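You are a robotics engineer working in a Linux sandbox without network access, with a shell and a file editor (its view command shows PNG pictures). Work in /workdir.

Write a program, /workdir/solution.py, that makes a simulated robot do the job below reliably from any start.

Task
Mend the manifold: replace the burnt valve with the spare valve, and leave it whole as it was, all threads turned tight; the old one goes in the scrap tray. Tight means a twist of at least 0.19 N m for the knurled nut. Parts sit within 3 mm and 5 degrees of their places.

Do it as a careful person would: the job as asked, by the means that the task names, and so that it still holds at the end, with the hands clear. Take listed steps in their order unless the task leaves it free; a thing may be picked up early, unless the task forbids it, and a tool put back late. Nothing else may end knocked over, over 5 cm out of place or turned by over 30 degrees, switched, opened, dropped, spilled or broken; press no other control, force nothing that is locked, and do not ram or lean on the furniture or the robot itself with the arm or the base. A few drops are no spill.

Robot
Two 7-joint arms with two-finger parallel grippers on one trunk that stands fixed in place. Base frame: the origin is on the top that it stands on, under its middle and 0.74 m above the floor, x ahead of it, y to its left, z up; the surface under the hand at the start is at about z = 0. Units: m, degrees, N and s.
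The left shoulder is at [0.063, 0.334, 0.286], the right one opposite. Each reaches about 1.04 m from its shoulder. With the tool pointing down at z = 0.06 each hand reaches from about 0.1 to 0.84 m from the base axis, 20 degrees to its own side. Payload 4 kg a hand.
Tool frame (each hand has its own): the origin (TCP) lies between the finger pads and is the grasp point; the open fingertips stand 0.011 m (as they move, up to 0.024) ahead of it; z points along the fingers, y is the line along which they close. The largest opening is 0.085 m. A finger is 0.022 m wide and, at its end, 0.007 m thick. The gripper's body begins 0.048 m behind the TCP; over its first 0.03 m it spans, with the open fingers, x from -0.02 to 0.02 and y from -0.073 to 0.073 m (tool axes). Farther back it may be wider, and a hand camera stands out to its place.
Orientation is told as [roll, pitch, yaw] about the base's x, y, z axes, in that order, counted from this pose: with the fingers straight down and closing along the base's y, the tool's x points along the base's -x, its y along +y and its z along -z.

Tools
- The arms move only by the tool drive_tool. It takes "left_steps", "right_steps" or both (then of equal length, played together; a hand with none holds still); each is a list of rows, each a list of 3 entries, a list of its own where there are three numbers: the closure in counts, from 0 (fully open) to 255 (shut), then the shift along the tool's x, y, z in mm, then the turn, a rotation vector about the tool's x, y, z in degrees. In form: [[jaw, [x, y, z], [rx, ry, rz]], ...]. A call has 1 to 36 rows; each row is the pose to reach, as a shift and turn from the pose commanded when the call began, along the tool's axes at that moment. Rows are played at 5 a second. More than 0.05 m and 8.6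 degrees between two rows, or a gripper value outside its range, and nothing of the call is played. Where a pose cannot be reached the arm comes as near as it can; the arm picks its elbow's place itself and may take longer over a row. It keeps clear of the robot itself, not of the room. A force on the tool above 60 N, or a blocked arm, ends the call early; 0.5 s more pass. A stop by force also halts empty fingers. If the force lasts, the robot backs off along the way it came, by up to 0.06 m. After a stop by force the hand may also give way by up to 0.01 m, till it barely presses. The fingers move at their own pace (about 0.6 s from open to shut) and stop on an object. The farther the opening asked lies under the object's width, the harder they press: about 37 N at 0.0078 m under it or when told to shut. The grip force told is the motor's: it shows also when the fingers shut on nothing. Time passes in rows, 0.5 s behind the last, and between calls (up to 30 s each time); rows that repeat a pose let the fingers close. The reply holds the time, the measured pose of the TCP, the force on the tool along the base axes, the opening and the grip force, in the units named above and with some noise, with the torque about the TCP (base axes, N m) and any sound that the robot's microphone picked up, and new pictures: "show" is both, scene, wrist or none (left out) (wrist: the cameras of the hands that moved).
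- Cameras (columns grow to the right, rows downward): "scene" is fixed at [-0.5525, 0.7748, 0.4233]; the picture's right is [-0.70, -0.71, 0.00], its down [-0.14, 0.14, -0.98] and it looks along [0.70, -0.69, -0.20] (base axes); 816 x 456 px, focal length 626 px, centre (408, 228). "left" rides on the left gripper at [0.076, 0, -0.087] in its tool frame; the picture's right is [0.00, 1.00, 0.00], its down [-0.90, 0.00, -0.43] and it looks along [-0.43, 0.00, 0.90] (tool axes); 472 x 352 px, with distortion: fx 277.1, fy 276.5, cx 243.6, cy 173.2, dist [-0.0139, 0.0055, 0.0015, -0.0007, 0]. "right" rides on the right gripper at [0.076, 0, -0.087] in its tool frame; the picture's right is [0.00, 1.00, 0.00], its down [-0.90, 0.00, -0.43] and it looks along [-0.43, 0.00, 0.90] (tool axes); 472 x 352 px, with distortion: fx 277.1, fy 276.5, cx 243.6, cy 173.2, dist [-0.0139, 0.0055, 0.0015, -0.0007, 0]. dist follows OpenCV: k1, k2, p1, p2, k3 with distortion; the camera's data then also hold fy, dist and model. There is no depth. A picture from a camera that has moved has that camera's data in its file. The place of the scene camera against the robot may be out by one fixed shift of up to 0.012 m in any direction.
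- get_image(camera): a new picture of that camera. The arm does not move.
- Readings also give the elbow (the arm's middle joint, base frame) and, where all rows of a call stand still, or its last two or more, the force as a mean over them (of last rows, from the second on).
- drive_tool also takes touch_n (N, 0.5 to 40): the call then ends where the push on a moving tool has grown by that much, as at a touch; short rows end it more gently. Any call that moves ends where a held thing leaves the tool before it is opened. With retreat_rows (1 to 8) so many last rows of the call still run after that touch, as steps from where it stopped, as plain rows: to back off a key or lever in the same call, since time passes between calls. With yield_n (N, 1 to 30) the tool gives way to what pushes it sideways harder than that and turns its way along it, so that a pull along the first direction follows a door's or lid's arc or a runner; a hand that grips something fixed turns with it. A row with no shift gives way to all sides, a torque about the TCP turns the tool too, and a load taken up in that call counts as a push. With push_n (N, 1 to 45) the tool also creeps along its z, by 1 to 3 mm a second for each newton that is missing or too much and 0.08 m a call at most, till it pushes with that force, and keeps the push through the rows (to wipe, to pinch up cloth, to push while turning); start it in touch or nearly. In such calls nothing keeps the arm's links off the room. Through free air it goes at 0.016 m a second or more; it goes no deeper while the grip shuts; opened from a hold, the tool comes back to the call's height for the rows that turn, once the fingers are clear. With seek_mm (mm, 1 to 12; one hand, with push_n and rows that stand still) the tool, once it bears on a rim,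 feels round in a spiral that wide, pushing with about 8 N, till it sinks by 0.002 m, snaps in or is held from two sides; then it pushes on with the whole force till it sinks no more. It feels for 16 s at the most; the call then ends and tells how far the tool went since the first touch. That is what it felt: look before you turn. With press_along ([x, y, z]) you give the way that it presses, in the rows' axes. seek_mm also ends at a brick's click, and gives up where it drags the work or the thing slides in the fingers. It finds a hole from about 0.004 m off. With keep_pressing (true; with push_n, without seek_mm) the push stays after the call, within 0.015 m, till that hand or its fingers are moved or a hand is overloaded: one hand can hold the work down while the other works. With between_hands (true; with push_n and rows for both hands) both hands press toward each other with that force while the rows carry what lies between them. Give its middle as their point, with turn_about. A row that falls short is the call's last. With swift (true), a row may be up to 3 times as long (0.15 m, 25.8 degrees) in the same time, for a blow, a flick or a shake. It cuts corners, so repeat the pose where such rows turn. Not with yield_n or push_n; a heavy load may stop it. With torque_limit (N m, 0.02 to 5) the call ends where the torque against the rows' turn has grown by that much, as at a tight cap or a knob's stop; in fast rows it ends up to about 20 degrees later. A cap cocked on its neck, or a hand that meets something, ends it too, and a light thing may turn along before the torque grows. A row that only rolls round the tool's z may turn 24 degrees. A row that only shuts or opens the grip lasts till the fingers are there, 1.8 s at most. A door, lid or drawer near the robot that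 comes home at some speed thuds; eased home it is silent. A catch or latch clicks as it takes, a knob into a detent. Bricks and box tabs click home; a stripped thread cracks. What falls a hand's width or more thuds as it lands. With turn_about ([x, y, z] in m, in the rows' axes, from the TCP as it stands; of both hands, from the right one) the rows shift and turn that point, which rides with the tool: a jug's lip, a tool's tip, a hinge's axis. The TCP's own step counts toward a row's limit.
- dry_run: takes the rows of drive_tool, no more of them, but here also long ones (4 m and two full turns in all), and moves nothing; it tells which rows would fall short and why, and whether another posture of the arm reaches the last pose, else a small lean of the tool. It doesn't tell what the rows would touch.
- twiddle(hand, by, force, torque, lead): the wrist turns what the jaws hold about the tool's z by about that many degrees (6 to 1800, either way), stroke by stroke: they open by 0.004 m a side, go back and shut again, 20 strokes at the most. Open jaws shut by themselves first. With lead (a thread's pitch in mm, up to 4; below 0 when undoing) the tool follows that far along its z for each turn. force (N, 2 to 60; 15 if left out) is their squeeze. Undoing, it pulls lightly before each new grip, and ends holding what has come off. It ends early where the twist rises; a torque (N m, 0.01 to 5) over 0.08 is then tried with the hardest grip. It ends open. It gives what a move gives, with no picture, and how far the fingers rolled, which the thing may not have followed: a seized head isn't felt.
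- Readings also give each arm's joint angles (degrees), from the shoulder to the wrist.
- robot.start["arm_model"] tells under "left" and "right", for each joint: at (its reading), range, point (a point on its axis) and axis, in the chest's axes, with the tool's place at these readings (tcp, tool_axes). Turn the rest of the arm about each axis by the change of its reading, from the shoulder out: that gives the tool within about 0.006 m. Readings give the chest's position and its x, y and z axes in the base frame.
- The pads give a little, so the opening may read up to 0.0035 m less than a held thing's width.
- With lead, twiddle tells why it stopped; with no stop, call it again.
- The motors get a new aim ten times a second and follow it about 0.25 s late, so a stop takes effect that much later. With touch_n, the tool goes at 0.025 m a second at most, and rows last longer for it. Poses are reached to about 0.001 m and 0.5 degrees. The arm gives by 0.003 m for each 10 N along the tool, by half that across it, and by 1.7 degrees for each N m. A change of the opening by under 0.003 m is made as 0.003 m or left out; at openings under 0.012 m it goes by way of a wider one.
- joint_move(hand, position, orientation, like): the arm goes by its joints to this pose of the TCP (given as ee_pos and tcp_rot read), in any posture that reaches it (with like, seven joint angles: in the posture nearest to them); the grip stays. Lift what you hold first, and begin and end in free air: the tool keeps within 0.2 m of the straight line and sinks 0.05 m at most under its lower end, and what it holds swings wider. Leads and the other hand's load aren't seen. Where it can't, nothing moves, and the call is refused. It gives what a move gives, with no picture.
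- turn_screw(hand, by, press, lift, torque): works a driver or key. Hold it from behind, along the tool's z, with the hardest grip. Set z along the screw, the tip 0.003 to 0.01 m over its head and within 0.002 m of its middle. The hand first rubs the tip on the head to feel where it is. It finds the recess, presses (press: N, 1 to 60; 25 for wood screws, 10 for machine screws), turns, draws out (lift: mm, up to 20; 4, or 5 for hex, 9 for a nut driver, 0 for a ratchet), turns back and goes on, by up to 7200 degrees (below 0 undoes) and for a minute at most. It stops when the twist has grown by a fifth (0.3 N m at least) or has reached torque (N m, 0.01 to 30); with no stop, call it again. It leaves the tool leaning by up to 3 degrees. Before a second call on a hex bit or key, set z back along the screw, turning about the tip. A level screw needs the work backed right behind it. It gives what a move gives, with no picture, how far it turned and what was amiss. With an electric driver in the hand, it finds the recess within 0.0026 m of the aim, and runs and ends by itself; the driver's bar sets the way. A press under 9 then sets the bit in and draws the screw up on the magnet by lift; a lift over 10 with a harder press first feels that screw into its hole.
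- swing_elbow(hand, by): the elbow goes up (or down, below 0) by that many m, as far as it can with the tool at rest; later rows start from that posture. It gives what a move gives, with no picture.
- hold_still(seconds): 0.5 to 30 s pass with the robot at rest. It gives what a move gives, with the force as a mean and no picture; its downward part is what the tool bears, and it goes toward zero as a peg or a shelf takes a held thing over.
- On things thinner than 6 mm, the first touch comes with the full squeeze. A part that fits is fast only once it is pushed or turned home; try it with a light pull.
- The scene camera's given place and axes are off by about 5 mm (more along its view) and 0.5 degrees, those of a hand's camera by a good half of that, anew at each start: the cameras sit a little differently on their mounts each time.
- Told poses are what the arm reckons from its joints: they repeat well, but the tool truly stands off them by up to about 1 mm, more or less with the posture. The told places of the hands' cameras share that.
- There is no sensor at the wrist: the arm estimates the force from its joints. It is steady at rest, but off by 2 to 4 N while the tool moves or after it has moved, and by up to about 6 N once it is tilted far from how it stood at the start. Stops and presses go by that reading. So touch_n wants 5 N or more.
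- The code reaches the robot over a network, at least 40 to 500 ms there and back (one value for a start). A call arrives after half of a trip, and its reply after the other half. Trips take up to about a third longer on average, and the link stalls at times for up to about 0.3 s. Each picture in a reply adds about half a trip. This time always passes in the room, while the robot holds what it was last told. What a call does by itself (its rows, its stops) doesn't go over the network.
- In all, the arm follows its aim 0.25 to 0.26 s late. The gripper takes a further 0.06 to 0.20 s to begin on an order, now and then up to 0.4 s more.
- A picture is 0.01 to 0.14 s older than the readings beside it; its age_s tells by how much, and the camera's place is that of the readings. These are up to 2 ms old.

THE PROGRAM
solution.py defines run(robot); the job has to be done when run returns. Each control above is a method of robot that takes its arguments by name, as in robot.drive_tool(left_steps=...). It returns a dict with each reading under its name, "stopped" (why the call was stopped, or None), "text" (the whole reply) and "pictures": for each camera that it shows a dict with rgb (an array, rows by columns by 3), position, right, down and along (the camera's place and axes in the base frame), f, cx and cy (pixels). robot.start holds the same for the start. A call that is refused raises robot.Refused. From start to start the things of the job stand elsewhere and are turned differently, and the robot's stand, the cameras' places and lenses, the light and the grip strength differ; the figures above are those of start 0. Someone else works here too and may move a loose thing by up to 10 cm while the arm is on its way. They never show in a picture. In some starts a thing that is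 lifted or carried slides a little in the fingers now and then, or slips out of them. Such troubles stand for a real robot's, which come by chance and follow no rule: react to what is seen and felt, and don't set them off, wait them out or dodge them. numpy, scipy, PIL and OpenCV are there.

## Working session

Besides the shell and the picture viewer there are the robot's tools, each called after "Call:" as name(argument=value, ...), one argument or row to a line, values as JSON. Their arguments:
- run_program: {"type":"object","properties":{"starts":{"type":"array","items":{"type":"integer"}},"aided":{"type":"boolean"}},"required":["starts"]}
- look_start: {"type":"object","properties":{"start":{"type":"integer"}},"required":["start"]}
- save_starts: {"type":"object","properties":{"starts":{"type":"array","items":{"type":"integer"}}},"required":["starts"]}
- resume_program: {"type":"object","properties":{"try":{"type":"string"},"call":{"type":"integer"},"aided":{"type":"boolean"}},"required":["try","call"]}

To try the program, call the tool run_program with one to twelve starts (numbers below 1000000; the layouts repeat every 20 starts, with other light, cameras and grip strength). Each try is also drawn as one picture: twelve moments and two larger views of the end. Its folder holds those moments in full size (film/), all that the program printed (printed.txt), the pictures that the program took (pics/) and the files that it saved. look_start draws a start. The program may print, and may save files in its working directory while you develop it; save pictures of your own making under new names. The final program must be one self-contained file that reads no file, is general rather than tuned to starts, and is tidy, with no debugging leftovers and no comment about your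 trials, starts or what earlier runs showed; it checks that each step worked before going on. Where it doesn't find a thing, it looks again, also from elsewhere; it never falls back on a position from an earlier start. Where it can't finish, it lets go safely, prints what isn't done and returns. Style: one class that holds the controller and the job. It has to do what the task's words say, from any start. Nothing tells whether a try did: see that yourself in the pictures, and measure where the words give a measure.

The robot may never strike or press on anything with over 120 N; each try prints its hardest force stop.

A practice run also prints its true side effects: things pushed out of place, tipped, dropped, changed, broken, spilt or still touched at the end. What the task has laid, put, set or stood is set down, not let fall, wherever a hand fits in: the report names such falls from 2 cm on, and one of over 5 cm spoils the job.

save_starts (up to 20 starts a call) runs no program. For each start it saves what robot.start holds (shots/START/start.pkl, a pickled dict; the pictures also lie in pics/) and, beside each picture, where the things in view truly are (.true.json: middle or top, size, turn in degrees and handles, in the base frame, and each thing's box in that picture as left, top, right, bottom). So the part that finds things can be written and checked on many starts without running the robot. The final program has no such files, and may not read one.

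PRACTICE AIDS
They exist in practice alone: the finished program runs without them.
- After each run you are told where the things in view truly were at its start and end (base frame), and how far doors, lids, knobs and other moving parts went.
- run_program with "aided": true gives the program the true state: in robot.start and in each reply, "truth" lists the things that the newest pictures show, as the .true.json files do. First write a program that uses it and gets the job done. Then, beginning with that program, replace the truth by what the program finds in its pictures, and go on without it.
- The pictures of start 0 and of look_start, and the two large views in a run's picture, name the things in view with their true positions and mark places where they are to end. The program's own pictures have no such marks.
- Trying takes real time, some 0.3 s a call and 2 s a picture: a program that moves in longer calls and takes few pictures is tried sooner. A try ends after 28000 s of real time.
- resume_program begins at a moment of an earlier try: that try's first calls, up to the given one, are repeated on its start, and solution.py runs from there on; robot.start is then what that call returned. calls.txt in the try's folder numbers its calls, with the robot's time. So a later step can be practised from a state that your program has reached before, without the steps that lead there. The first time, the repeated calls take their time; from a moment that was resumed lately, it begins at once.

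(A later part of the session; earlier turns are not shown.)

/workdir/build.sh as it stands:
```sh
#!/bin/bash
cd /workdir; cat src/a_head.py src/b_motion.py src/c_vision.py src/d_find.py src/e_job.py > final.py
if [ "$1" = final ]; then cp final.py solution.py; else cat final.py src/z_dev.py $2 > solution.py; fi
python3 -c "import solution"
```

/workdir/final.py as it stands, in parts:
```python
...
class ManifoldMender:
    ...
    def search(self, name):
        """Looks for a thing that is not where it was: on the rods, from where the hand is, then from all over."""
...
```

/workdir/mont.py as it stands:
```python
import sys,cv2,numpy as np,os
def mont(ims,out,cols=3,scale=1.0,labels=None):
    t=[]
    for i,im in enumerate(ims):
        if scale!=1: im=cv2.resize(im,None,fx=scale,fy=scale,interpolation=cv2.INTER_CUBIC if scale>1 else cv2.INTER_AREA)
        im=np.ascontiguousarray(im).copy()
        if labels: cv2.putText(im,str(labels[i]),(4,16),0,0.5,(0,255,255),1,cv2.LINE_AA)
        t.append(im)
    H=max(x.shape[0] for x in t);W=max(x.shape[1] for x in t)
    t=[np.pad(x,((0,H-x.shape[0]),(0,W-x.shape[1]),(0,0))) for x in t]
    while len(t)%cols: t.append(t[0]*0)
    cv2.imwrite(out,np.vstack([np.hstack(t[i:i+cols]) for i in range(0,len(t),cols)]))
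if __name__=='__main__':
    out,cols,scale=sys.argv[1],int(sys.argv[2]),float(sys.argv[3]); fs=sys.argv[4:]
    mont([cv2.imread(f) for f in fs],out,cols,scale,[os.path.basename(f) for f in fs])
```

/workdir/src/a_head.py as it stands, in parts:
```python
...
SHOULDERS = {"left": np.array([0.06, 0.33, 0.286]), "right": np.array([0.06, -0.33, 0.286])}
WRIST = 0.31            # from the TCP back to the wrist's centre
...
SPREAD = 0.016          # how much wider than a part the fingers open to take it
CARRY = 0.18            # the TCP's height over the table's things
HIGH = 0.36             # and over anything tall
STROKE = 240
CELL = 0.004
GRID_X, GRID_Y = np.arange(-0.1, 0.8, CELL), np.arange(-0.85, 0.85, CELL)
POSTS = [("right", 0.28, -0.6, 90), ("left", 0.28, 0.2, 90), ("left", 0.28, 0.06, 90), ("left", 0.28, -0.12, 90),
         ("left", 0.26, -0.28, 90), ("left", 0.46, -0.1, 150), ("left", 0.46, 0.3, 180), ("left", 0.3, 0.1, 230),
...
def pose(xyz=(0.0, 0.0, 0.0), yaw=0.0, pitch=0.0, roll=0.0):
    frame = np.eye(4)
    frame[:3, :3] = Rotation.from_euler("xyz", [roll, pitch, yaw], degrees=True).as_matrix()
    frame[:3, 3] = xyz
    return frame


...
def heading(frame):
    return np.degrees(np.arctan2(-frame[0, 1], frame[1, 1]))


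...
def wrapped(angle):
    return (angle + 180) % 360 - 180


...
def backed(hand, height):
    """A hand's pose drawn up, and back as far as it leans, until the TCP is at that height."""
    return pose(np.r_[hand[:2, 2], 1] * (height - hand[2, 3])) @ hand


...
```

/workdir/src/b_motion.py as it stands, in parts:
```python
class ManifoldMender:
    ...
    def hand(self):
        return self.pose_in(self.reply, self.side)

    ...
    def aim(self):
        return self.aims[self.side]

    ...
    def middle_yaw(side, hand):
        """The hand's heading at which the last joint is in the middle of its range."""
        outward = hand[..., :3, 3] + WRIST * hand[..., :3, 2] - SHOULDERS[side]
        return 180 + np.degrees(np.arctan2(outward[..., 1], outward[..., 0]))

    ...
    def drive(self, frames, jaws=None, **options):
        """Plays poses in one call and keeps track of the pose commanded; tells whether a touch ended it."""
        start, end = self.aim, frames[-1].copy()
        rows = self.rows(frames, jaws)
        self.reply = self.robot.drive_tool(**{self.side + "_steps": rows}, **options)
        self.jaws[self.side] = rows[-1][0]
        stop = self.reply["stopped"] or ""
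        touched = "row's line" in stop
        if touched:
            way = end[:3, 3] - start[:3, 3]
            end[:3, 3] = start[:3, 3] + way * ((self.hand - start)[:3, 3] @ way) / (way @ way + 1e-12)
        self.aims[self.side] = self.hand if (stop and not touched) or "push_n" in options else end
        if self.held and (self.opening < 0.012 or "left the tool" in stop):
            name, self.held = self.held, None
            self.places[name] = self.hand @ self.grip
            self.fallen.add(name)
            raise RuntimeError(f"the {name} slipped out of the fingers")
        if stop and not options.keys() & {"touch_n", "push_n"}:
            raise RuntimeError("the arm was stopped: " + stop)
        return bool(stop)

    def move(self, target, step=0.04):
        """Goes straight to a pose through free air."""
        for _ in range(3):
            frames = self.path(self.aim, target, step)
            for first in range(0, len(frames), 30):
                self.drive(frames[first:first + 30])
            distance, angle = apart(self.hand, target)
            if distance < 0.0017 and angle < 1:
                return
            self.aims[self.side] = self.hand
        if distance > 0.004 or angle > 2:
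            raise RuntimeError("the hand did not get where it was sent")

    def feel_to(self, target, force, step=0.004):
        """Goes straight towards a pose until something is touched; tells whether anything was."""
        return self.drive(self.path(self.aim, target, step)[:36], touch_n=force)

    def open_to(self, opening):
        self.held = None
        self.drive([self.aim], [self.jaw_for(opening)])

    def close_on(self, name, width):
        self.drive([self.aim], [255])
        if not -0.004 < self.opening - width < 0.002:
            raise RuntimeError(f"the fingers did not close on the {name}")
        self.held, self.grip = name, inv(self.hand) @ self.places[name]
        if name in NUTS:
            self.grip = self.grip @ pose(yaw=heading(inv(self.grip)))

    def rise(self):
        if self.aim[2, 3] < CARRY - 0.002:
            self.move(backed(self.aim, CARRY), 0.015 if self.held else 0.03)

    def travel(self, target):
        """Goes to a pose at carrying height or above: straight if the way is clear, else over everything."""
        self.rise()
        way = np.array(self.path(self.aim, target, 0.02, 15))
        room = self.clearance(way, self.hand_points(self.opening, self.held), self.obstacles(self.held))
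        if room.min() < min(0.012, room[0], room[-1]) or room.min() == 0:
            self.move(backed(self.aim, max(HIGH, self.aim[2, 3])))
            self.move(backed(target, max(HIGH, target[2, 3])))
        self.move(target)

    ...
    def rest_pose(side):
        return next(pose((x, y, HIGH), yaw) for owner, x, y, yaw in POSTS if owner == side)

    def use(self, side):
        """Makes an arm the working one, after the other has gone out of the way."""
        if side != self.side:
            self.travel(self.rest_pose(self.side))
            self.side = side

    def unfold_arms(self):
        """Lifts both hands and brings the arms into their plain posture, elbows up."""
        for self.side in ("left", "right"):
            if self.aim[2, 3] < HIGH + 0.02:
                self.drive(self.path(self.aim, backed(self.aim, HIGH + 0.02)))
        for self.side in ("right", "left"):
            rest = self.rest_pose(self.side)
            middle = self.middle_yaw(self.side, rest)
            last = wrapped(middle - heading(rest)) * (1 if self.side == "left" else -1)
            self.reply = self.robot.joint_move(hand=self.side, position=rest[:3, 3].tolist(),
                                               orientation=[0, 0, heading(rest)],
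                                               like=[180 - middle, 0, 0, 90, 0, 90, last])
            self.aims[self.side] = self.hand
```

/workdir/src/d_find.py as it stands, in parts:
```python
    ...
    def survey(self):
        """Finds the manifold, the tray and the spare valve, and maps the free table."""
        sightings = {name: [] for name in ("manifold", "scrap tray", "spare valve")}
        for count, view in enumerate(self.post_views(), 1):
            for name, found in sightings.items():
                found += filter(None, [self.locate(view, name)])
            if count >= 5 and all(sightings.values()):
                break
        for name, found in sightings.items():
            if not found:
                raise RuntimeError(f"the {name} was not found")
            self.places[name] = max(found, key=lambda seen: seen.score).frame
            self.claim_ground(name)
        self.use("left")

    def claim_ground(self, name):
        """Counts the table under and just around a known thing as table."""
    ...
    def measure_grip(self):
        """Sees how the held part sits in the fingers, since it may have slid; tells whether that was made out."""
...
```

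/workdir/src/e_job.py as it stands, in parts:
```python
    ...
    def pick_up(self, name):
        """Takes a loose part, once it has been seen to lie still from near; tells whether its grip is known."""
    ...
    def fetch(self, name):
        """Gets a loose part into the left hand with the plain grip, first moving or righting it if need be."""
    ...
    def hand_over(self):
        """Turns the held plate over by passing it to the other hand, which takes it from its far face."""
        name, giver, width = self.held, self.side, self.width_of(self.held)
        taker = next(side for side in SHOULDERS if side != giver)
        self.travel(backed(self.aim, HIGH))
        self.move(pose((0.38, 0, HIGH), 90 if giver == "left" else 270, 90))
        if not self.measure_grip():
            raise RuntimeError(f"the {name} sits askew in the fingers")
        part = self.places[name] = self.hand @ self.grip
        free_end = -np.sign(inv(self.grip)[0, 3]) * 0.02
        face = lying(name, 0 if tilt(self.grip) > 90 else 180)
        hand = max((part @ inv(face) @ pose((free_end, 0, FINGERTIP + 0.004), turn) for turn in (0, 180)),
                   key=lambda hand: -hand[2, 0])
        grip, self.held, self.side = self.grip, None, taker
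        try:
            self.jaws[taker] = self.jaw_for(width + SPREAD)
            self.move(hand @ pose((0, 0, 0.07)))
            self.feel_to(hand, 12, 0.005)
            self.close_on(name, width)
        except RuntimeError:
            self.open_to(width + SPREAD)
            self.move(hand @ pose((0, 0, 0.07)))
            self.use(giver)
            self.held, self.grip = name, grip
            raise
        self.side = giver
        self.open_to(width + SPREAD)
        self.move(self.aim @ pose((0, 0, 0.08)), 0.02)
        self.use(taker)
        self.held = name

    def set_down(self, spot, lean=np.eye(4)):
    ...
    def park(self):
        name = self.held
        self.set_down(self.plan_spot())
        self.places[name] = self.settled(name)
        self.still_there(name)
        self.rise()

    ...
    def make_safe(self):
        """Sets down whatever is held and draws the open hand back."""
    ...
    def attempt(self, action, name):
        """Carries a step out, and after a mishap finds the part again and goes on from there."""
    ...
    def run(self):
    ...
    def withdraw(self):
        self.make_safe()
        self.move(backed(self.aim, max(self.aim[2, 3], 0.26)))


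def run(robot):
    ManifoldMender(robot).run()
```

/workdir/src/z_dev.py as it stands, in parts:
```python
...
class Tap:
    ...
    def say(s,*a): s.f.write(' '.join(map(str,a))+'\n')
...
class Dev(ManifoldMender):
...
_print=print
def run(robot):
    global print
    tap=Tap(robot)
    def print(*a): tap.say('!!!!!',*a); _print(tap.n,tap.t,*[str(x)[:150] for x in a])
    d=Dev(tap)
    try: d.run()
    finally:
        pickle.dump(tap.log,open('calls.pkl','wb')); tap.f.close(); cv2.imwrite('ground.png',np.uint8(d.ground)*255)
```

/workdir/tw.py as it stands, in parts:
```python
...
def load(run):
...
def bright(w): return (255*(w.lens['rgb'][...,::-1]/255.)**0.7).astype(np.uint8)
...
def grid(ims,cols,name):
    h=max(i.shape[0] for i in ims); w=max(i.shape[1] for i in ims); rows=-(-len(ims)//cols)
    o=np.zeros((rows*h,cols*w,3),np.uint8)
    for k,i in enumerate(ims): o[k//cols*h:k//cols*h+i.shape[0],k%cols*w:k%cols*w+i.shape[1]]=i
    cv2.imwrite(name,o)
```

```bash
cd /workdir && cat > sl.sh <<'EOF'
#!/bin/bash
# sl.sh run from to : compact log
awk -v a=$2 -v b=$3 '/^[0-9]/{n=$1} n>=a&&n<=b' runs/$1/log.txt | sed -E 's/F \[[^]]*\] //; s/\{.show.: .wrist.\}/PIC/; s/, /,/g; s/every row is in reach/ok/' | cut -c1-${4:-150}
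EOF
chmod +x sl.sh; ./sl.sh 011_start2 42 50; echo; ./sl.sh 011_start2 56 116 | grep -v PIC
```

```text
42 drive l 5 85.5 [0.1968,-0.328,0.0269] [0.0,-0.2,152.2] o 0.0583 q [78,66,1,47,-1,67,-50] {'touch_n': 12}  
43 drive l 1 87.1 [0.1968,-0.3281,0.0271] [0.1,-0.1,152.2] o 0.0421 q [78,66,1,48,-1,67,-50]   
44 drive l 11 89.9 [0.1972,-0.3283,0.1809] [0.0,-0.2,152.2] o 0.0421 q [78,58,1,34,-1,87,-50]   
45 drive l 1 90.6 [0.1972,-0.3285,0.1805] [0.1,-0.2,152.2] o 0.0421 q [78,59,1,34,-1,87,-50] PIC  
   GRIP spare valve [-20.7,-0.3,-27.3] y0.1 t0.6 n1 e1.00 c0.99 ERR [0.7,0.3,-0.3] dyaw 0.3 ttilt 0
46 drive l 5 92.3 [0.1976,-0.3278,0.2746] [0.2,-0.1,152.2] o 0.0421 q [78,65,2,2,-2,113,-50]   
47 drive l 3 93.3 [0.1974,-0.3269,0.2783] [0.3,0.0,152.2] o 0.0421 q [78,65,2,1,-2,113,-50]   
48 drive l 3 94.1 [0.1972,-0.3265,0.2801] [0.4,0.0,152.2] o 0.0421 q [78,65,2,1,-2,114,-50]   
!!!!! Setback: the hand did not get where it was sent.
49 dry left ok
   SPOT spare valve [116.0,-142.0,0.0] y90.4 t0.0
50 drive l 8 99.4 [0.1156,-0.1231,0.1798] [-0.2,-0.5,90.4] o 0.0421 q [78,28,-8,95,4,58,3]   

56 drive l 3 106.3 [0.1146,-0.1228,0.0775] [0.0,-0.3,90.5] o 0.0537 q [78,37,-8,102,7,42,0]   
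   LOC spare valve [115.7,-143.1,0.0] y90.6 t0.0 e0.99 c0.99 ERR [0.8,0.4,-0.5] dyaw 0.6 ttilt 0
58 drive l 4 109.0 [0.1147,-0.1238,0.1799] [0.0,-0.3,90.5] o 0.0537 q [76,28,-10,95,5,58,2]   
59 drive l 1 109.9 [0.1147,-0.1238,0.1799] [0.0,-0.3,90.5] o 0.0705 q [76,28,-10,95,5,58,2]   
   LOC spare valve [115.9,-143.2,0.0] y90.5 t0.0 e1.00 c0.97 ERR [1.0,0.3,-0.5] dyaw 0.5 ttilt 0
61 dry left ok
   GRASP spare valve left [20.0,0.0,26.5] y-0.0 t0.0
62 drive l 1 112.0 [0.1147,-0.1238,0.1798] [0.0,-0.3,90.5] o 0.0575 q [76,28,-10,95,5,58,2]   
   LOC spare valve [115.9,-143.2,0.0] y90.5 t0.0 e0.99 c0.98 ERR [1.0,0.3,-0.5] dyaw 0.5 ttilt 0
64 drive l 3 114.4 [0.1157,-0.1231,0.071] [-0.3,0.0,90.5] o 0.0575 q [78,38,-8,103,8,40,-1]   
   LOC spare valve [115.6,-142.9,0.0] y90.6 t0.0 e1.00 c0.99 ERR [0.7,0.6,-0.5] dyaw 0.6 ttilt 0
66 drive l 1 116.2 [0.1152,-0.123,0.0508] [-0.3,0.0,90.5] o 0.0575 q [78,40,-8,103,9,37,-1]   
67 drive l 5 117.7 [0.1153,-0.123,0.0261] [-0.3,0.0,90.5] o 0.0575 q [78,43,-7,104,9,34,-2] {'touch_n': 12}  
68 drive l 1 119.4 [0.1151,-0.1233,0.0263] [-0.3,0.0,90.8] o 0.0424 q [78,43,-7,104,9,34,-2]   
69 drive l 11 122.1 [0.1151,-0.1238,0.1797] [-0.2,0.0,90.9] o 0.0424 q [77,28,-9,95,5,57,1]   
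   GRIP spare valve [-19.6,-0.5,-26.2] y-0.4 t0.4 n1 e1.00 c0.99 ERR [0.9,0.0,-0.3] dyaw 0.4 ttilt 0
71 drive l 5 124.6 [0.114,-0.1235,0.3602] [-0.2,-0.1,90.8] o 0.0424 q [76,20,-11,72,4,88,3]   
72 drive l 12 129.2 [0.3774,0.0005,0.3606] [-22.3,90.0,67.9] o 0.0424 q [20,30,21,131,-95,99,158]   
73 drive l 1 130.7 [0.381,-0.0004,0.3606] [-31.1,90.0,59.1] o 0.0424 q [20,30,21,130,-95,99,158]   
   GRIP spare valve [-20.1,-0.2,-27.3] y-0.4 t0.3 n1 e0.97 c0.93 ERR [0.2,-0.2,0.1] dyaw 74.8 ttilt 90
75 drive r 30 138.1 [0.3683,-0.1638,0.3952] [2.0,79.6,-109.1] o 0.0581 q [100,-77,56,139,47,21,9]   
76 drive r 4 139.4 [0.3806,-0.1062,0.3995] [80.2,89.4,-10.0] o 0.0581 q [124,-98,58,127,44,35,28]   
77 drive r 14 142.8 [0.3805,-0.0358,0.3997] [84.7,89.5,-5.4] o 0.0581 q [131,-89,66,129,51,19,22] {'touch_n': 12}  
78 drive r 1 144.4 [0.3807,-0.0356,0.3996] [87.2,89.3,-3.2] o 0.0421 q [131,-89,67,129,51,19,22]   
79 drive l 1 145.4 [0.3804,0.0002,0.3606] [-48.7,89.9,41.4] o 0.0575 q [19,30,21,130,-95,99,158]   
80 drive l 4 146.7 [0.38,0.08,0.3612] [-44.6,89.9,45.6] o 0.0575 q [2,30,18,129,-81,102,160]   
81 drive l 12 149.7 [0.2809,0.2002,0.3603] [-0.5,0.0,90.1] o 0.0575 q [23,-8,-6,104,-1,84,61]   
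   GRIP spare valve [17.1,-0.3,-5.9] y-179.6 t179.7 n1 e0.94 c0.99 ERR [0.2,-2.7,3.0] dyaw 77.9 ttilt 90
83 dry right right hand would fall short: row 2,3,4,5,6,7,8,9,10,11,12 (row 2: joint 4 at its end (1 is at the shoulder); short by 0.025 m and 15.0 de
84 dry right right hand would fall short: row 2,3,4,5,6,7,8,9,10,11,12,13 (row 2: joint 4 at its end (1 is at the shoulder); short by 0.028 m and 19.0
85 dry right right hand would fall short: row 2,3,4,5,6,7 (row 2: joint 4 at its end (1 is at the shoulder); short by 0.02 m and 16.0 degrees; another
86 dry right right hand would fall short: row 2,3,4,5,6,7,8,9,10,11 (row 2: joint 4 at its end (1 is at the shoulder); short by 0.038 m and 20.0 degre
87 dry right ok
   SPOT spare valve [308.0,-286.0,17.7] y0.4 t180.0
88 drive r 1 152.6 [0.3805,-0.0361,0.3996] [80.5,89.4,-9.8] o 0.0421 q [131,-89,66,129,51,19,22]   
89 drive r 23 157.7 [0.3264,-0.2843,0.3591] [0.4,-0.1,180.0] o 0.0421 q [68,-11,48,103,9,84,-22]   
90 drive r 5 159.3 [0.3256,-0.2855,0.1786] [0.4,-0.1,-179.9] o 0.0421 q [65,8,62,129,-9,48,3]   
91 drive r 3 160.5 [0.3253,-0.2866,0.0624] [0.5,0.0,-179.9] o 0.0421 q [39,27,38,139,-41,25,35]   
   GRIP spare valve [19.1,1.1,-5.6] y-179.7 t179.6 n1 e0.93 c0.99 ERR [0.7,-1.2,3.7] dyaw -179.6 ttilt 180
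93 drive r 1 162.2 [0.3265,-0.2848,0.0476] [0.3,-0.5,-179.9] o 0.0421 q [35,30,34,139,-45,22,38]   
94 drive r 7 164.1 [0.3271,-0.2847,0.0263] [0.3,-0.4,-179.9] o 0.0421 q [30,33,27,140,-53,18,45] {'touch_n': 6} stopped in row 6 (right hand): the for
95 drive r 1 165.0 [0.3272,-0.2847,0.0263] [0.3,-0.4,-180.0] o 0.0537 q [30,33,27,139,-53,18,45]   
96 drive r 3 166.2 [0.3262,-0.2847,0.0761] [0.2,-0.3,-179.9] o 0.0537 q [42,25,42,138,-37,28,31]   
   LOC spare valve [308.3,-286.0,20.9] y0.4 t179.4 e0.96 c0.99 ERR [1.8,-0.8,3.5] dyaw -179.6 ttilt 180
98 drive r 4 169.7 [0.328,-0.2846,0.18] [0.2,-0.2,-180.0] o 0.0537 q [64,8,61,129,-10,48,4]   
===== fetch spare valve
99 drive r 12 172.7 [0.2794,-0.6001,0.3602] [-0.1,-0.1,90.2] o 0.0537 q [61,-12,101,93,12,84,-51]   
100 dry left ok
   GRASP spare valve left [20.0,0.0,-8.8] y-180.0 t180.0
101 drive l 13 176.1 [0.2893,-0.2877,0.1811] [-0.4,0.7,-179.4] o 0.0575 q [71,56,3,41,-2,84,-70]   
102 drive l 1 176.8 [0.287,-0.2871,0.18] [-0.4,0.2,-180.0] o 0.0575 q [71,55,3,41,-2,84,-69]   
   LOC spare valve [308.1,-284.8,20.9] y0.8 t179.4 e0.97 c0.98 ERR [1.7,0.5,3.5] dyaw -179.2 ttilt 180
104 drive l 3 180.2 [0.2878,-0.2853,0.0745] [-0.7,0.4,-179.5] o 0.0575 q [71,60,3,51,-2,70,-69]   
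   LOC spare valve [307.7,-284.7,18.2] y0.8 t179.4 e0.97 c0.99 ERR [1.3,0.4,0.9] dyaw -179.2 ttilt 180
106 drive l 1 183.4 [0.2885,-0.2853,0.0534] [0.2,0.5,-179.5] o 0.0575 q [71,61,3,53,-2,66,-69]   
107 drive l 1 184.2 [0.2869,-0.2842,0.0504] [-0.4,0.7,-179.0] o 0.0575 q [71,61,3,53,-2,66,-70]   
108 drive l 1 184.9 [0.2871,-0.2856,0.0518] [0.1,0.5,-179.5] o 0.0575 q [71,61,3,53,-2,66,-69]   
109 drive l 6 186.7 [0.2876,-0.2848,0.0264] [0.1,0.5,-179.5] o 0.0575 q [71,63,3,54,-2,63,-69] {'touch_n': 12}  
110 drive l 1 188.3 [0.2876,-0.2852,0.0268] [0.1,0.5,-179.4] o 0.0421 q [71,63,3,54,-2,63,-69]   
111 drive l 11 191.1 [0.2859,-0.2851,0.1794] [0.1,0.5,-179.4] o 0.0421 q [71,54,3,43,-2,82,-69]   
   GRIP spare valve [-19.7,0.0,-9.2] y-179.7 t179.5 n1 e1.00 c0.99 ERR [0.2,0.1,0.5] dyaw -179.1 ttilt 180
113 drive l 5 193.5 [0.2843,-0.2846,0.3131] [0.0,0.7,-179.3] o 0.0421 q [70,61,4,4,-3,114,-70]   
114 drive l 2 194.2 [0.284,-0.2844,0.3149] [0.1,0.8,-179.4] o 0.0421 q [70,61,4,4,-3,115,-70]   
115 drive l 2 195.0 [0.2839,-0.2845,0.3148] [0.1,0.8,-179.4] o 0.0421 q [70,61,4,4,-3,115,-70]   
!!!!! Setback: the hand did not get where it was sent.
116 dry left ok
   SPOT spare valve [116.0,-142.0,17.7] y-89.6 t180.0
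```

```bash
cd /workdir && ./sl.sh 011_start2 128 143 | grep -v PIC; echo; ./sl.sh 011_start3 84 104 | grep -v PIC | tail -14;  ./sl.sh 011_start17 46 55 220| tail -9; cat > a1.py <<'EOF'
exec(open('tw.py').read())
v,W=load('011_start2')
ims=[bright(w) for w in W if w.i in (70,74,82,105,112,141)]
grid(ims,3,'v/a1.png')
EOF
python3 a1.py
```

```text
128 dry left ok
   GRASP spare valve left [20.0,0.0,-8.8] y-180.0 t180.0
129 drive l 1 216.4 [0.115,-0.1235,0.1798] [0.1,0.0,90.2] o 0.0575 q [71,29,-18,95,10,58,-2]   
   LOC spare valve [115.2,-143.1,17.7] y-89.6 t180.0 e1.00 c0.98 ERR [1.3,-0.6,0.2] dyaw -179.6 ttilt 180
131 drive l 3 219.9 [0.1143,-0.1239,0.0716] [0.1,0.0,90.2] o 0.0575 q [73,38,-15,102,14,41,-5]   
   LOC spare valve [115.2,-143.0,17.7] y-89.5 t180.0 e1.00 c0.99 ERR [1.3,-0.5,0.2] dyaw -179.5 ttilt 180
133 drive l 1 223.3 [0.1142,-0.1236,0.0516] [0.2,0.0,90.7] o 0.0575 q [74,40,-14,103,14,38,-6]   
134 drive l 6 225.1 [0.1141,-0.1232,0.0263] [0.1,0.0,90.7] o 0.0575 q [74,43,-13,104,15,35,-7] {'touch_n': 12}  
135 drive l 1 226.7 [0.1141,-0.123,0.0264] [0.1,-0.1,90.7] o 0.0421 q [74,43,-13,104,15,35,-7]   
136 drive l 11 229.4 [0.1147,-0.123,0.1801] [0.1,-0.1,90.7] o 0.0421 q [71,29,-18,95,10,58,-3]   
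   GRIP spare valve [-19.6,-0.7,-8.5] y179.8 t179.9 n1 e0.98 c0.99 ERR [0.6,-0.2,0.5] dyaw -179.5 ttilt 180
138 drive l 5 232.0 [0.1147,-0.123,0.3605] [0.1,-0.1,90.7] o 0.0421 q [70,21,-20,72,7,88,0]   
139 drive l 12 235.8 [0.3806,0.0003,0.36] [100.8,90.0,-169.0] o 0.0421 q [14,30,14,130,-94,95,158]   
!!!!! Setback: the spare valve slipped out of the fingers.
141 drive l 1 237.7 [0.3798,0.0004,0.3595] [132.6,89.8,-137.6] o 0.0699 q [14,30,14,130,-94,96,158]   
   LOC spare valve none
   LOC spare valve [390.4,24.7,17.7] y80.1 t180.0 e0.84 c0.99 ERR [11.2,59.1,-55.8] dyaw 165.1 ttilt 90
!!!!! Setback: the spare valve lies where no hand can get at it.

92 drive l 5 165.8 [0.2286,-0.1989,0.36] [0.1,-0.1,-179.9] o 0.0418 q [-97,-38,-145,47,-21,100,-59]   
93 drive l 1 166.6 [0.2306,-0.2008,0.3591] [0.1,0.2,-179.5] o 0.0418 q [-97,-38,-145,46,-21,100,-59]   
94 drive l 23 172.7 [0.38,0.0,0.3599] [-89.1,89.7,1.0] o 0.0418 q [-154,-33,-145,129,87,-109,-23]   
   GRIP spare valve [-21.2,-0.1,-8.6] y-179.6 t179.6 n1 e0.96 c0.95 ERR [0.2,0.4,0.2] dyaw 147.3 ttilt 90
96 drive r 30 180.4 [0.3685,-0.1623,0.3946] [-2.3,79.7,-113.0] o 0.0577 q [105,-83,50,139,61,30,-7]   
97 drive r 4 181.8 [0.3799,-0.1044,0.3996] [-158.6,89.5,111.8] o 0.0577 q [128,-103,52,126,52,40,19]   
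98 drive r 14 185.1 [0.3792,-0.0342,0.4002] [-154.2,89.7,116.1] o 0.0577 q [135,-95,60,129,64,27,9] {'touch_n': 12}  
99 drive r 1 186.8 [0.3802,-0.0344,0.4] [-163.0,89.7,107.3] o 0.0418 q [135,-95,60,128,64,27,9]   
100 drive l 1 187.9 [0.3801,-0.0004,0.3596] [-75.1,89.7,15.1] o 0.0577 q [-154,-33,-145,129,87,-109,-23]   
101 drive l 4 189.3 [0.3801,0.0799,0.3594] [-67.8,89.8,22.6] o 0.0577 q [-166,-35,-140,128,101,-116,-18]   
102 drive l 12 192.6 [0.2844,0.1944,0.3591] [0.6,5.6,90.3] o 0.0577 q [-155,8,-175,105,175,-82,-110]   
103 drive l 1 193.3 [0.2846,0.1954,0.3589] [0.7,5.6,90.3] o 0.0577 q [-155,8,-175,105,175,-82,-110]   
104 drive l 1 194.1 [0.2846,0.1953,0.359] [0.7,5.6,90.3] o 0.0577 q [-155,8,-175,105,175,-82,-110]   
!!!!! Setback: the hand did not get where it was sent.
48 drive r 14 109.3 [0.3809,-0.0354,0.4002] [83.5,89.2,-6.5] o 0.058 q [131,-89,66,128,51,19,23] {'touch_n': 12}  
49 drive r 1 111.0 [0.3809,-0.0351,0.4001] [92.3,89.6,2.4] o 0.042 q [131,-89,66,128,50,19,23]   
50 drive l 1 112.0 [0.3801,0.0001,0.3604] [-91.4,90.0,-1.4] o 0.0575 q [136,-52,111,131,97,-42,-22]   
51 drive l 4 113.4 [0.3802,0.0807,0.3596] [-64.8,90.0,25.5] o 0.0575 q [122,-50,114,130,114,-51,-33]   
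52 drive l 12 116.7 [0.2797,0.2,0.3611] [-0.2,-0.1,90.1] o 0.0575 q [103,42,133,105,150,-104,-60]   
53 drive r 1 117.5 [0.3809,-0.0351,0.3997] [77.8,89.4,-12.1] o 0.042 q [131,-89,66,128,51,19,23] PIC  
   GRIP spare valve [22.1,-1.9,-12.0] y179.8 t179.2 n1 e0.98 c0.98 ERR [-3.0,2.5,-0.1] dyaw 169.4 ttilt 90
54 dry right right hand would fall short: row 2,3,4,7,8,9,10,11,12 (row 2: joint 4 at its end (1 is at the shoulder); short by 0.017 m and 14.0 degrees; another posture of the arm reaches the last pose)
55 dry right right hand would fall short: row 2,3,4,5 (row 2: joint 4 at its end (1 is at the shoulder); short by 0.017 m and 15.0 degrees; another posture of the arm reaches the last pose)
```

View /workdir/v/a1.png

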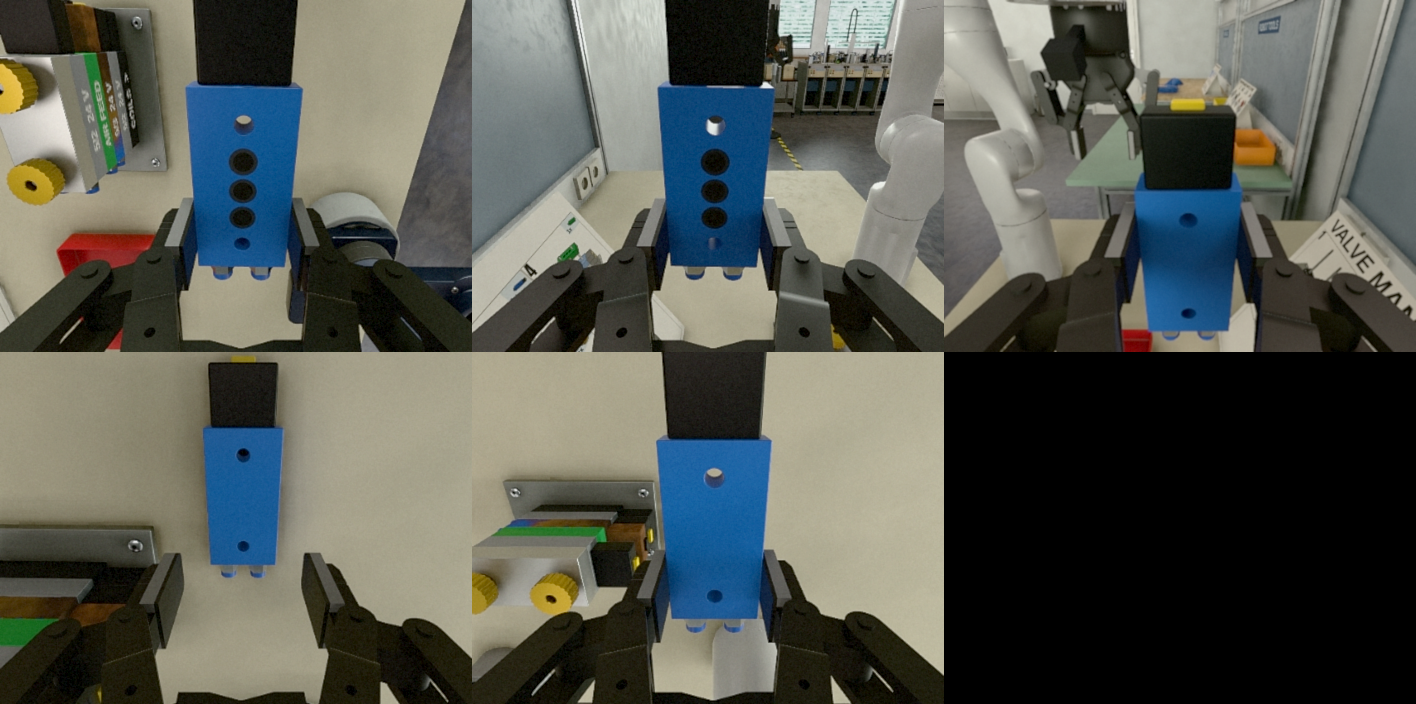

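```bash
cd /workdir && for r in 011_start3 011_start17; do grep -E "^[0-9]+ (drive|joint) l" runs/$r/log.txt | sed -E 's/F \[[^]]*\] o [0-9.]+//; s/\{.*//; s/, /,/g' | awk '{print $1,$6,$7,$9}' | awk '$4!=p{print} {p=$4}' | sed -n '1,4p;7,9p;17,22p;28,34p'; echo; done; python3 -c "
import pickle
s=pickle.load(open('shots/0/start.pkl','rb'))
for k in ('left','right'): print([j['range'] for j in s['arm_model'][k]['joints']] if 'joints' in s['arm_model'][k] else s['arm_model'][k].keys())"
```

```text
3 [0.28,0.1999,0.3602] [0.0,0.1,89.9] [17,-8,-11,104,-2,84,62]
7 [0.2798,0.0599,0.3593] [0.0,-0.1,89.9] [28,6,-25,91,3,84,36]
8 [0.2798,0.0599,0.3594] [0.0,0.0,89.9] [28,6,-25,91,3,83,36]
10 [0.2806,-0.1189,0.3602] [0.0,0.1,89.9] [50,28,-25,62,12,92,18]
17 [0.1929,-0.0499,0.3597] [0.1,-0.2,-25.8] [33,19,-54,82,16,87,120]
18 [0.1931,-0.0499,0.2294] [0.2,0.0,-25.6] [35,26,-51,100,22,66,113]
21 [0.1926,-0.0503,0.1539] [0.2,0.0,-25.6] [38,32,-47,107,28,54,107]
37 [0.297,-0.2284,0.1806] [-0.1,0.3,72.7] [60,47,-14,60,11,74,34]
39 [0.2969,-0.2289,0.072] [-0.1,0.2,72.7] [60,54,-14,67,12,60,32]
40 [0.2968,-0.2286,0.0719] [-0.1,0.3,72.7] [60,54,-14,68,12,60,32]
41 [0.2969,-0.2285,0.052] [-0.1,0.3,72.7] [60,55,-13,68,13,58,32]
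42 [0.2975,-0.2289,0.0265] [0.0,0.2,72.7] [61,57,-13,69,13,55,32]
44 [0.296,-0.2283,0.1807] [-0.1,0.1,72.7] [60,47,-15,60,11,74,34]
57 [0.2802,0.2004,0.3608] [-0.1,-0.1,90.0] [-108,9,-141,103,6,84,56]
79 [0.2271,-0.2024,0.1799] [-0.3,-0.1,-179.8] [-93,-43,-146,72,-24,72,-54]
82 [0.2303,-0.1993,0.1798] [-0.2,-0.1,-179.9] [-93,-43,-146,73,-24,72,-53]
84 [0.2308,-0.1989,0.0716] [-0.2,-0.1,-179.7] [-94,-50,-149,80,-28,58,-50]
86 [0.2309,-0.1982,0.0517] [-0.3,0.0,-179.4] [-94,-52,-149,81,-29,56,-49]
87 [0.2293,-0.2001,0.0511] [0.2,0.0,-180.0] [-94,-52,-149,81,-29,55,-48]
88 [0.2297,-0.2004,0.0258] [0.2,0.0,-179.9] [-94,-54,-150,82,-31,52,-47]

3 [0.2804,0.1999,0.3598] [0.0,0.0,89.8] [20,-8,-9,104,-1,84,62]
7 [0.2804,0.0608,0.36] [0.0,0.0,90.3] [31,6,-22,91,2,84,37]
10 [0.2805,-0.1193,0.3613] [0.1,0.2,90.3] [50,28,-24,62,11,92,18]
14 [0.4608,-0.0987,0.3601] [0.1,-0.1,150.3] [44,42,-9,35,6,103,-20]
18 [0.2437,0.0466,0.2303] [0.1,-0.2,-11.7] [15,15,-51,110,14,61,119]
19 [0.2434,0.0473,0.1551] [0.2,0.0,-11.7] [22,23,-46,118,23,48,111]
20 [0.2437,0.0473,0.1555] [0.1,-0.2,-11.7] [21,23,-46,118,23,48,111]
34 [0.129,-0.1557,0.1799] [-0.1,0.0,164.1] [79,31,-4,88,3,60,-68]
36 [0.1293,-0.1556,0.072] [-0.1,0.0,164.1] [79,40,-4,95,4,44,-69]
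37 [0.1293,-0.1552,0.0718] [-0.1,0.0,164.1] [79,40,-4,96,4,44,-69]
38 [0.1285,-0.1555,0.0513] [-0.1,0.0,164.1] [80,42,-4,96,4,42,-69]
39 [0.1281,-0.1552,0.0268] [-0.1,0.0,164.1] [80,45,-3,97,4,38,-69]
41 [0.1284,-0.1549,0.1806] [-0.1,0.0,164.1] [79,31,-4,89,3,60,-68]
52 [0.2797,0.2,0.3611] [-0.2,-0.1,90.1] [103,42,133,105,150,-104,-60]

dict_keys(['at', 'range', 'point', 'axis', 'slides', 'tcp', 'tool_axes'])
dict_keys(['at', 'range', 'point', 'axis', 'slides', 'tcp', 'tool_axes'])
```

```bash
cd /workdir && python3 -c "
import pickle
s=pickle.load(open('shots/0/start.pkl','rb'))
for k in ('left','right'): print(s['arm_model'][k]['range'])"; for r in runs/010_start*; do grep -E "^[0-9]+ (drive|joint) " $r/log.txt | python3 -c "
import sys,re,numpy as np
Q={'l':[],'r':[]}
for l in sys.stdin: Q[l.split()[2]].append(eval(re.search(r'q (\[.*?\])',l)[1]))
print(*[(np.min(q,0).tolist(),np.max(q,0).tolist()) for q in Q.values() if len(q)>20], Q['r'][0])"; done
```

```text
[[-175.0, 175.0], [-126.0, 126.0], [-175.0, 175.0], [2.0, 145.0], [-175.0, 175.0], [-117.0, 117.0], [-175.0, 175.0]]
[[-175.0, 175.0], [-126.0, 126.0], [-175.0, 175.0], [2.0, 145.0], [-175.0, 175.0], [-117.0, 117.0], [-175.0, 175.0]]
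([19, -8, -50, 35, -15, 58, -123], [82, 44, 22, 104, 34, 103, 112]) ([-42, 2, 7, 93, -50, 16, -108], [50, 33, 56, 142, -2, 84, -33]) [-8, 5, 49, 93, -4, 84, -33]
([21, -12, -93, 1, -52, 36, -123], [150, 76, 151, 106, 67, 113, 148]) ([-47, -31, -25, 76, -10, 83, -38], [111, 18, 64, 98, 28, 97, 133]) [111, -31, 64, 97, 28, 97, 133]
([16, -12, -93, 34, -73, 8, -124], [149, 70, 151, 145, 68, 106, 136]) [-27, 29, -67, 72, 26, 95, 145]
([1, -16, -84, 34, -53, 12, -128], [150, 52, 152, 139, 56, 113, 136]) ([-45, -2, -23, 70, -11, 83, -38], [43, 19, 56, 99, 1, 91, 134]) [43, 19, -3, 70, 1, 91, 134]
([20, -16, -72, 13, -71, 18, -123], [167, 77, 150, 137, 55, 116, 140]) [-3, 6, 54, 93, -5, 84, -32]
([18, -8, -89, 35, -47, 12, -124], [130, 61, 83, 145, 61, 103, 138]) [-37, 32, -80, 76, 31, 97, 143]
```

```bash
cd /workdir && cat > ed.py <<'EOF'
def sub(path,pairs):
    path='src/'+path
    s=open(path).read()
    for a,b in pairs:
        assert s.count(a)==1,(path,s.count(a),a[:60])
        s=s.replace(a,b)
    open(path,'w').write(s)
def cut(path,a,b,new):
    path='src/'+path
    s=open(path).read(); i=s.index(a); j=s.index(b,i) if b else len(s)
    open(path,'w').write(s[:i]+new+s[j:])
A,B,C,D,E,Z='a_head.py','b_motion.py','c_vision.py','d_find.py','e_job.py','z_dev.py'
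EOF
python3 - <<'EOF'
exec(open('ed.py').read())
sub(A,[('("left", 0.28, 0.2, 90), ("left", 0.28, 0.06, 90)','("left", 0.38, 0.22, 90), ("left", 0.28, 0.06, 90)'),
("STROKE = 240\n","STROKE = 240\nLEVEL_POSTURE = [20, 30, 20, 130, -95, 100, 158]    # joint angles for a level hand that points at the other\n")])
sub(B,[("""            self.move(backed(self.aim, max(HIGH, self.aim[2, 3])))
            self.move(backed(target, max(HIGH, target[2, 3])))
""","""            self.move(self.aloft(self.aim))
            self.move(self.aloft(target))
"""),("    def travel(self","""    def aloft(self, hand):
        \"\"\"A hand's pose raised over all things, and drawn in as far as the arm's length demands.\"\"\"
        high = backed(hand, max(HIGH, hand[2, 3]))
        *outward, up = high[:3, 3] + WRIST * high[:3, 2] - SHOULDERS[self.side]
        excess = max(0, 1 - np.sqrt(0.71 ** 2 - up ** 2) / norm(outward))
        return pose(-excess * np.r_[outward, 0]) @ high

    def travel(self""")])
cut(B,'    def unfold_arms(',None,'''    def swing_to(self, target, posture=None):
        """Goes by the joints to a pose high in free air, in the posture given or else the plain one, elbow up."""
        middle, mirror = self.middle_yaw(self.side, target), 1 if self.side == "left" else -1
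        plain = [mirror * (180 - middle), 10, 0, 90, 0, 90, mirror * wrapped(middle - heading(target))]
        angles = Rotation.from_matrix(target[:3, :3]).as_euler("xyz", degrees=True)
        self.reply = self.robot.joint_move(hand=self.side, position=target[:3, 3].tolist(),
                                           orientation=angles.tolist(), like=posture or plain)
        self.aims[self.side] = self.hand
        self.check_hold()

    def unfold_arms(self):
        """Lifts both hands and brings the arms into their plain posture."""
        for self.side in ("left", "right"):
            if self.aim[2, 3] < HIGH + 0.02:
                self.drive(self.path(self.aim, backed(self.aim, HIGH + 0.02)))
        for self.side in ("right", "left"):
            self.swing_to(self.rest_pose(self.side))

    def untwist(self):
        """Brings the working arm back into its plain posture if it has wound itself towards its joints' ends."""
        if np.abs(self.reply[self.side + "_joint angles"][:5:2]).max() > 110:
            self.rise()
            self.move(self.aloft(self.aim))
            self.swing_to(self.rest_pose(self.side))
''')
sub(B,[('''        if self.held and (self.opening < 0.012 or "left the tool" in stop):
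            name, self.held = self.held, None
            self.places[name] = self.hand @ self.grip
            self.fallen.add(name)
            raise RuntimeError(f"the {name} slipped out of the fingers")
''','''        self.check_hold()
'''),("    def move(self",'''    def check_hold(self):
        if self.held and (self.opening < 0.011 or "left the tool" in (self.reply["stopped"] or "")):
            name, self.held = self.held, None
            self.places[name] = self.hand @ self.grip
            self.fallen.add(name)
            raise RuntimeError(f"the {name} slipped out of the fingers")

    def move(self''')])
sub(E,[("""        self.travel(backed(self.aim, HIGH))
        self.move(pose((0.38, 0, HIGH), 90 if giver == "left" else 270, 90))
""","""        self.move(self.aloft(self.aim))
        self.swing_to(pose((0.36, 0, HIGH), 90 if giver == "left" else 270, 88), LEVEL_POSTURE)
"""),("""            self.move(hand @ pose((0, 0, 0.07)))
            self.feel_to(hand, 12, 0.005)
            self.close_on(name, width)
        except RuntimeError:
            self.open_to(width + SPREAD)
            self.move(hand @ pose((0, 0, 0.07)))
            self.use(giver)
            self.held, self.grip = name, grip
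            raise
        self.side = giver
        self.open_to(width + SPREAD)
        self.move(self.aim @ pose((0, 0, 0.08)), 0.02)
        self.use(taker)
        self.held = name
""","""            self.swing_to(hand @ pose((0, 0, 0.12)), LEVEL_POSTURE)
            self.move(hand @ pose((0, 0, 0.04)))
            self.feel_to(hand, 12, 0.005)
            self.close_on(name, width)
        finally:
            holder, self.side = (taker, giver) if self.held else (giver, taker)
            grip = self.grip if self.held else grip
            self.open_to(width + SPREAD)
            self.move(self.aim @ pose((0, 0, 0.1)), 0.02)
            self.swing_to(self.rest_pose(self.side))
            self.side, self.held, self.grip = holder, name, grip
            self.swing_to(pose((0.3, 0.1 if holder == "left" else -0.1, HIGH), 180))
"""),("""                    self.use("left")
                action(""","""                    self.use("left")
                self.untwist()
                action(""")])
sub(Z,[("    try: d.run()\n","    try: d.run()\n    except Exception: tap.say(traceback.format_exc()); _print('CRASH',traceback.format_exc()[-300:])\n")])
EOF
cat > x1.py <<'EOF'

def xrun(s):
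    for a in (s.unfold_arms,s.survey,s.measure_manifold): s.attempt(a,None)
    n='spare valve'
    s.attempt(s.make_ready,n)
    def flip(n):
        h=s.holds
        s.holds=lambda n:[g[2:6] for g in h(n)[:1]]
        s.pick_up(n); del s.holds
        s.hand_over(); s.measure_grip(); s.park()
    def right(n): s.fetch(n); s.park()
    s.attempt(flip,n)
    s.attempt(right,n)
    n='first nut'
    s.attempt(s.unscrew,n)
    def over(n):
        s.fetch(n)
        s.travel(pose((0.25,-0.3,CARRY),150,20)); s.drive([s.aim],[100]); s.drive([s.aim],[255])
    for k in range(2):
        try: over(n)
        except RuntimeError as e: print(e)
        s.make_safe(); s.search(n)
        s.attempt(right,n)
    s.withdraw()
Dev.run=xrun
EOF
./build.sh dev x1.py
```

```text
(no output)
```

Call:
run_program(
  starts=[3,17],
  aided=true,
)

```text
start 3: the program ran to its end; ended at 828 s after 489 calls; force stops 0; side effects: none; picture: runs/012_start3/film.png
truly, at the start (base frame, m): grey valve middle [0.19, -0.061, 0.037], turned -90.0 degrees; spare valve middle [0.288, -0.257, 0.009], turned -108.0 degrees; feed plate middle [0.19, -0.044, 0.07], turned -90.0 degrees; grey valve middle [0.19, -0.061, 0.087], turned -90.0 degrees; end cover middle [0.19, -0.05, 0.104], turned -90.0 degrees; knurled nut middle [0.19, -0.022, 0.12], turned -90.0 degrees; knurled nut middle [0.19, -0.078, 0.12], turned -90.0 degrees; burnt valve middle [0.19, -0.061, 0.053], turned -90.0 degrees; scrap tray top [0.22, 0.2, 0.004], turned -90.0 degrees; valve leaflet middle [0.473, 0.071, 0.133], turned -86.0 degrees; scrap tray middle [0.22, 0.2, 0.015], turned -90.0 degrees
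truly, at the end (base frame, m): grey valve middle [0.19, -0.061, 0.037], turned -90.0 degrees; spare valve middle [0.068, -0.152, 0.009], turned -90.0 degrees; feed plate middle [0.19, -0.044, 0.07], turned -90.0 degrees; grey valve middle [0.19, -0.061, 0.087], turned -90.0 degrees; end cover middle [0.19, -0.05, 0.104], turned -90.0 degrees; knurled nut middle [0.188, -0.192, 0.009], turned 135.0 degrees; knurled nut middle [0.19, -0.078, 0.12], turned -90.0 degrees; burnt valve middle [0.19, -0.061, 0.053], turned -90.0 degrees; scrap tray top [0.22, 0.2, 0.004], turned -90.0 degrees; valve leaflet middle [0.473, 0.071, 0.133], turned -86.0 degrees
175 402.3 the first nut slipped out of the fingers
247 489.2 Setback: the first nut does not lie still.
252 496.2 Setback: the hand did not get where it was sent.
290 564.6 Setback: the hand did not get where it was sent.
323 608.6 Setback: the hand did not get where it was sent.
376 677.1 the first nut slipped out of the fingers
448 775.1 Setback: the hand did not get where it was sent.

start 17: the program ran to its end; ended at 1141 s after 666 calls; force stops 0; side effects: valve nut is still touched; picture: runs/012_start17/film.png
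truly, at the start (base frame, m): grey valve middle [0.24, 0.039, 0.037], turned -90.0 degrees; spare valve middle [0.156, -0.162, 0.009], turned -15.0 degrees; feed plate middle [0.24, 0.056, 0.07], turned -90.0 degrees; grey valve middle [0.24, 0.039, 0.087], turned -90.0 degrees; end cover middle [0.24, 0.05, 0.104], turned -90.0 degrees; knurled nut middle [0.24, 0.078, 0.12], turned -90.0 degrees; knurled nut middle [0.24, 0.022, 0.12], turned -90.0 degrees; burnt valve middle [0.24, 0.039, 0.053], turned -90.0 degrees; scrap tray top [0.27, 0.3, 0.004], turned -90.0 degrees; valve leaflet middle [0.589, 0.149, 0.133], turned -103.0 degrees; scrap tray middle [0.27, 0.3, 0.015], turned -90.0 degrees
truly, at the end (base frame, m): grey valve middle [0.24, 0.039, 0.037], turned -90.0 degrees; spare valve middle [0.366, 0.041, 0.009], turned -90.0 degrees; feed plate middle [0.24, 0.056, 0.07], turned -90.0 degrees; grey valve middle [0.24, 0.039, 0.087], turned -90.0 degrees; end cover middle [0.24, 0.05, 0.104], turned -90.0 degrees; knurled nut middle [0.47, -0.461, 0.326], turned -115.0 degrees; knurled nut middle [0.24, 0.022, 0.12], turned -90.0 degrees; burnt valve middle [0.24, 0.039, 0.053], turned -90.0 degrees; scrap tray top [0.27, 0.3, 0.004], turned -90.0 degrees; valve leaflet middle [0.589, 0.149, 0.133], turned -103.0 degrees; scrap tray middle [0.27, 0.3, 0.015], turned -90.0 degrees
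49 91.4 Setback: it found no way there; nothing moved.
269 613.2 the first nut slipped out of the fingers
463 890.1 Setback: the hand did not get where it was sent.
565 1036.4 the first nut slipped out of the fingers
630 1117.0 Setback: the hand did not get where it was sent.
636 1121.1 Setback: the hand did not get where it was sent.
642 1125.2 Setback: the hand did not get where it was sent.
648 1128.9 Setback: the hand did not get where it was sent.
654 1132.9 Setback: the hand did not get where it was sent.
660 1137.0 Setback: the hand did not get where it was sent.
CRASH ^^^^^^^^^^^^^^^^^^^^^^^^^^^
  File "solution.py", line 315, in travel
    self.move(self.aloft(self.aim))
    ~~~~~~~~~^^^^^^^^^^^^^^^^^^^^^^
  File "solution.py", line 280, in move
    raise RuntimeError("the hand did not get where it was sent")
RuntimeError: the hand did not get where it was sent
```

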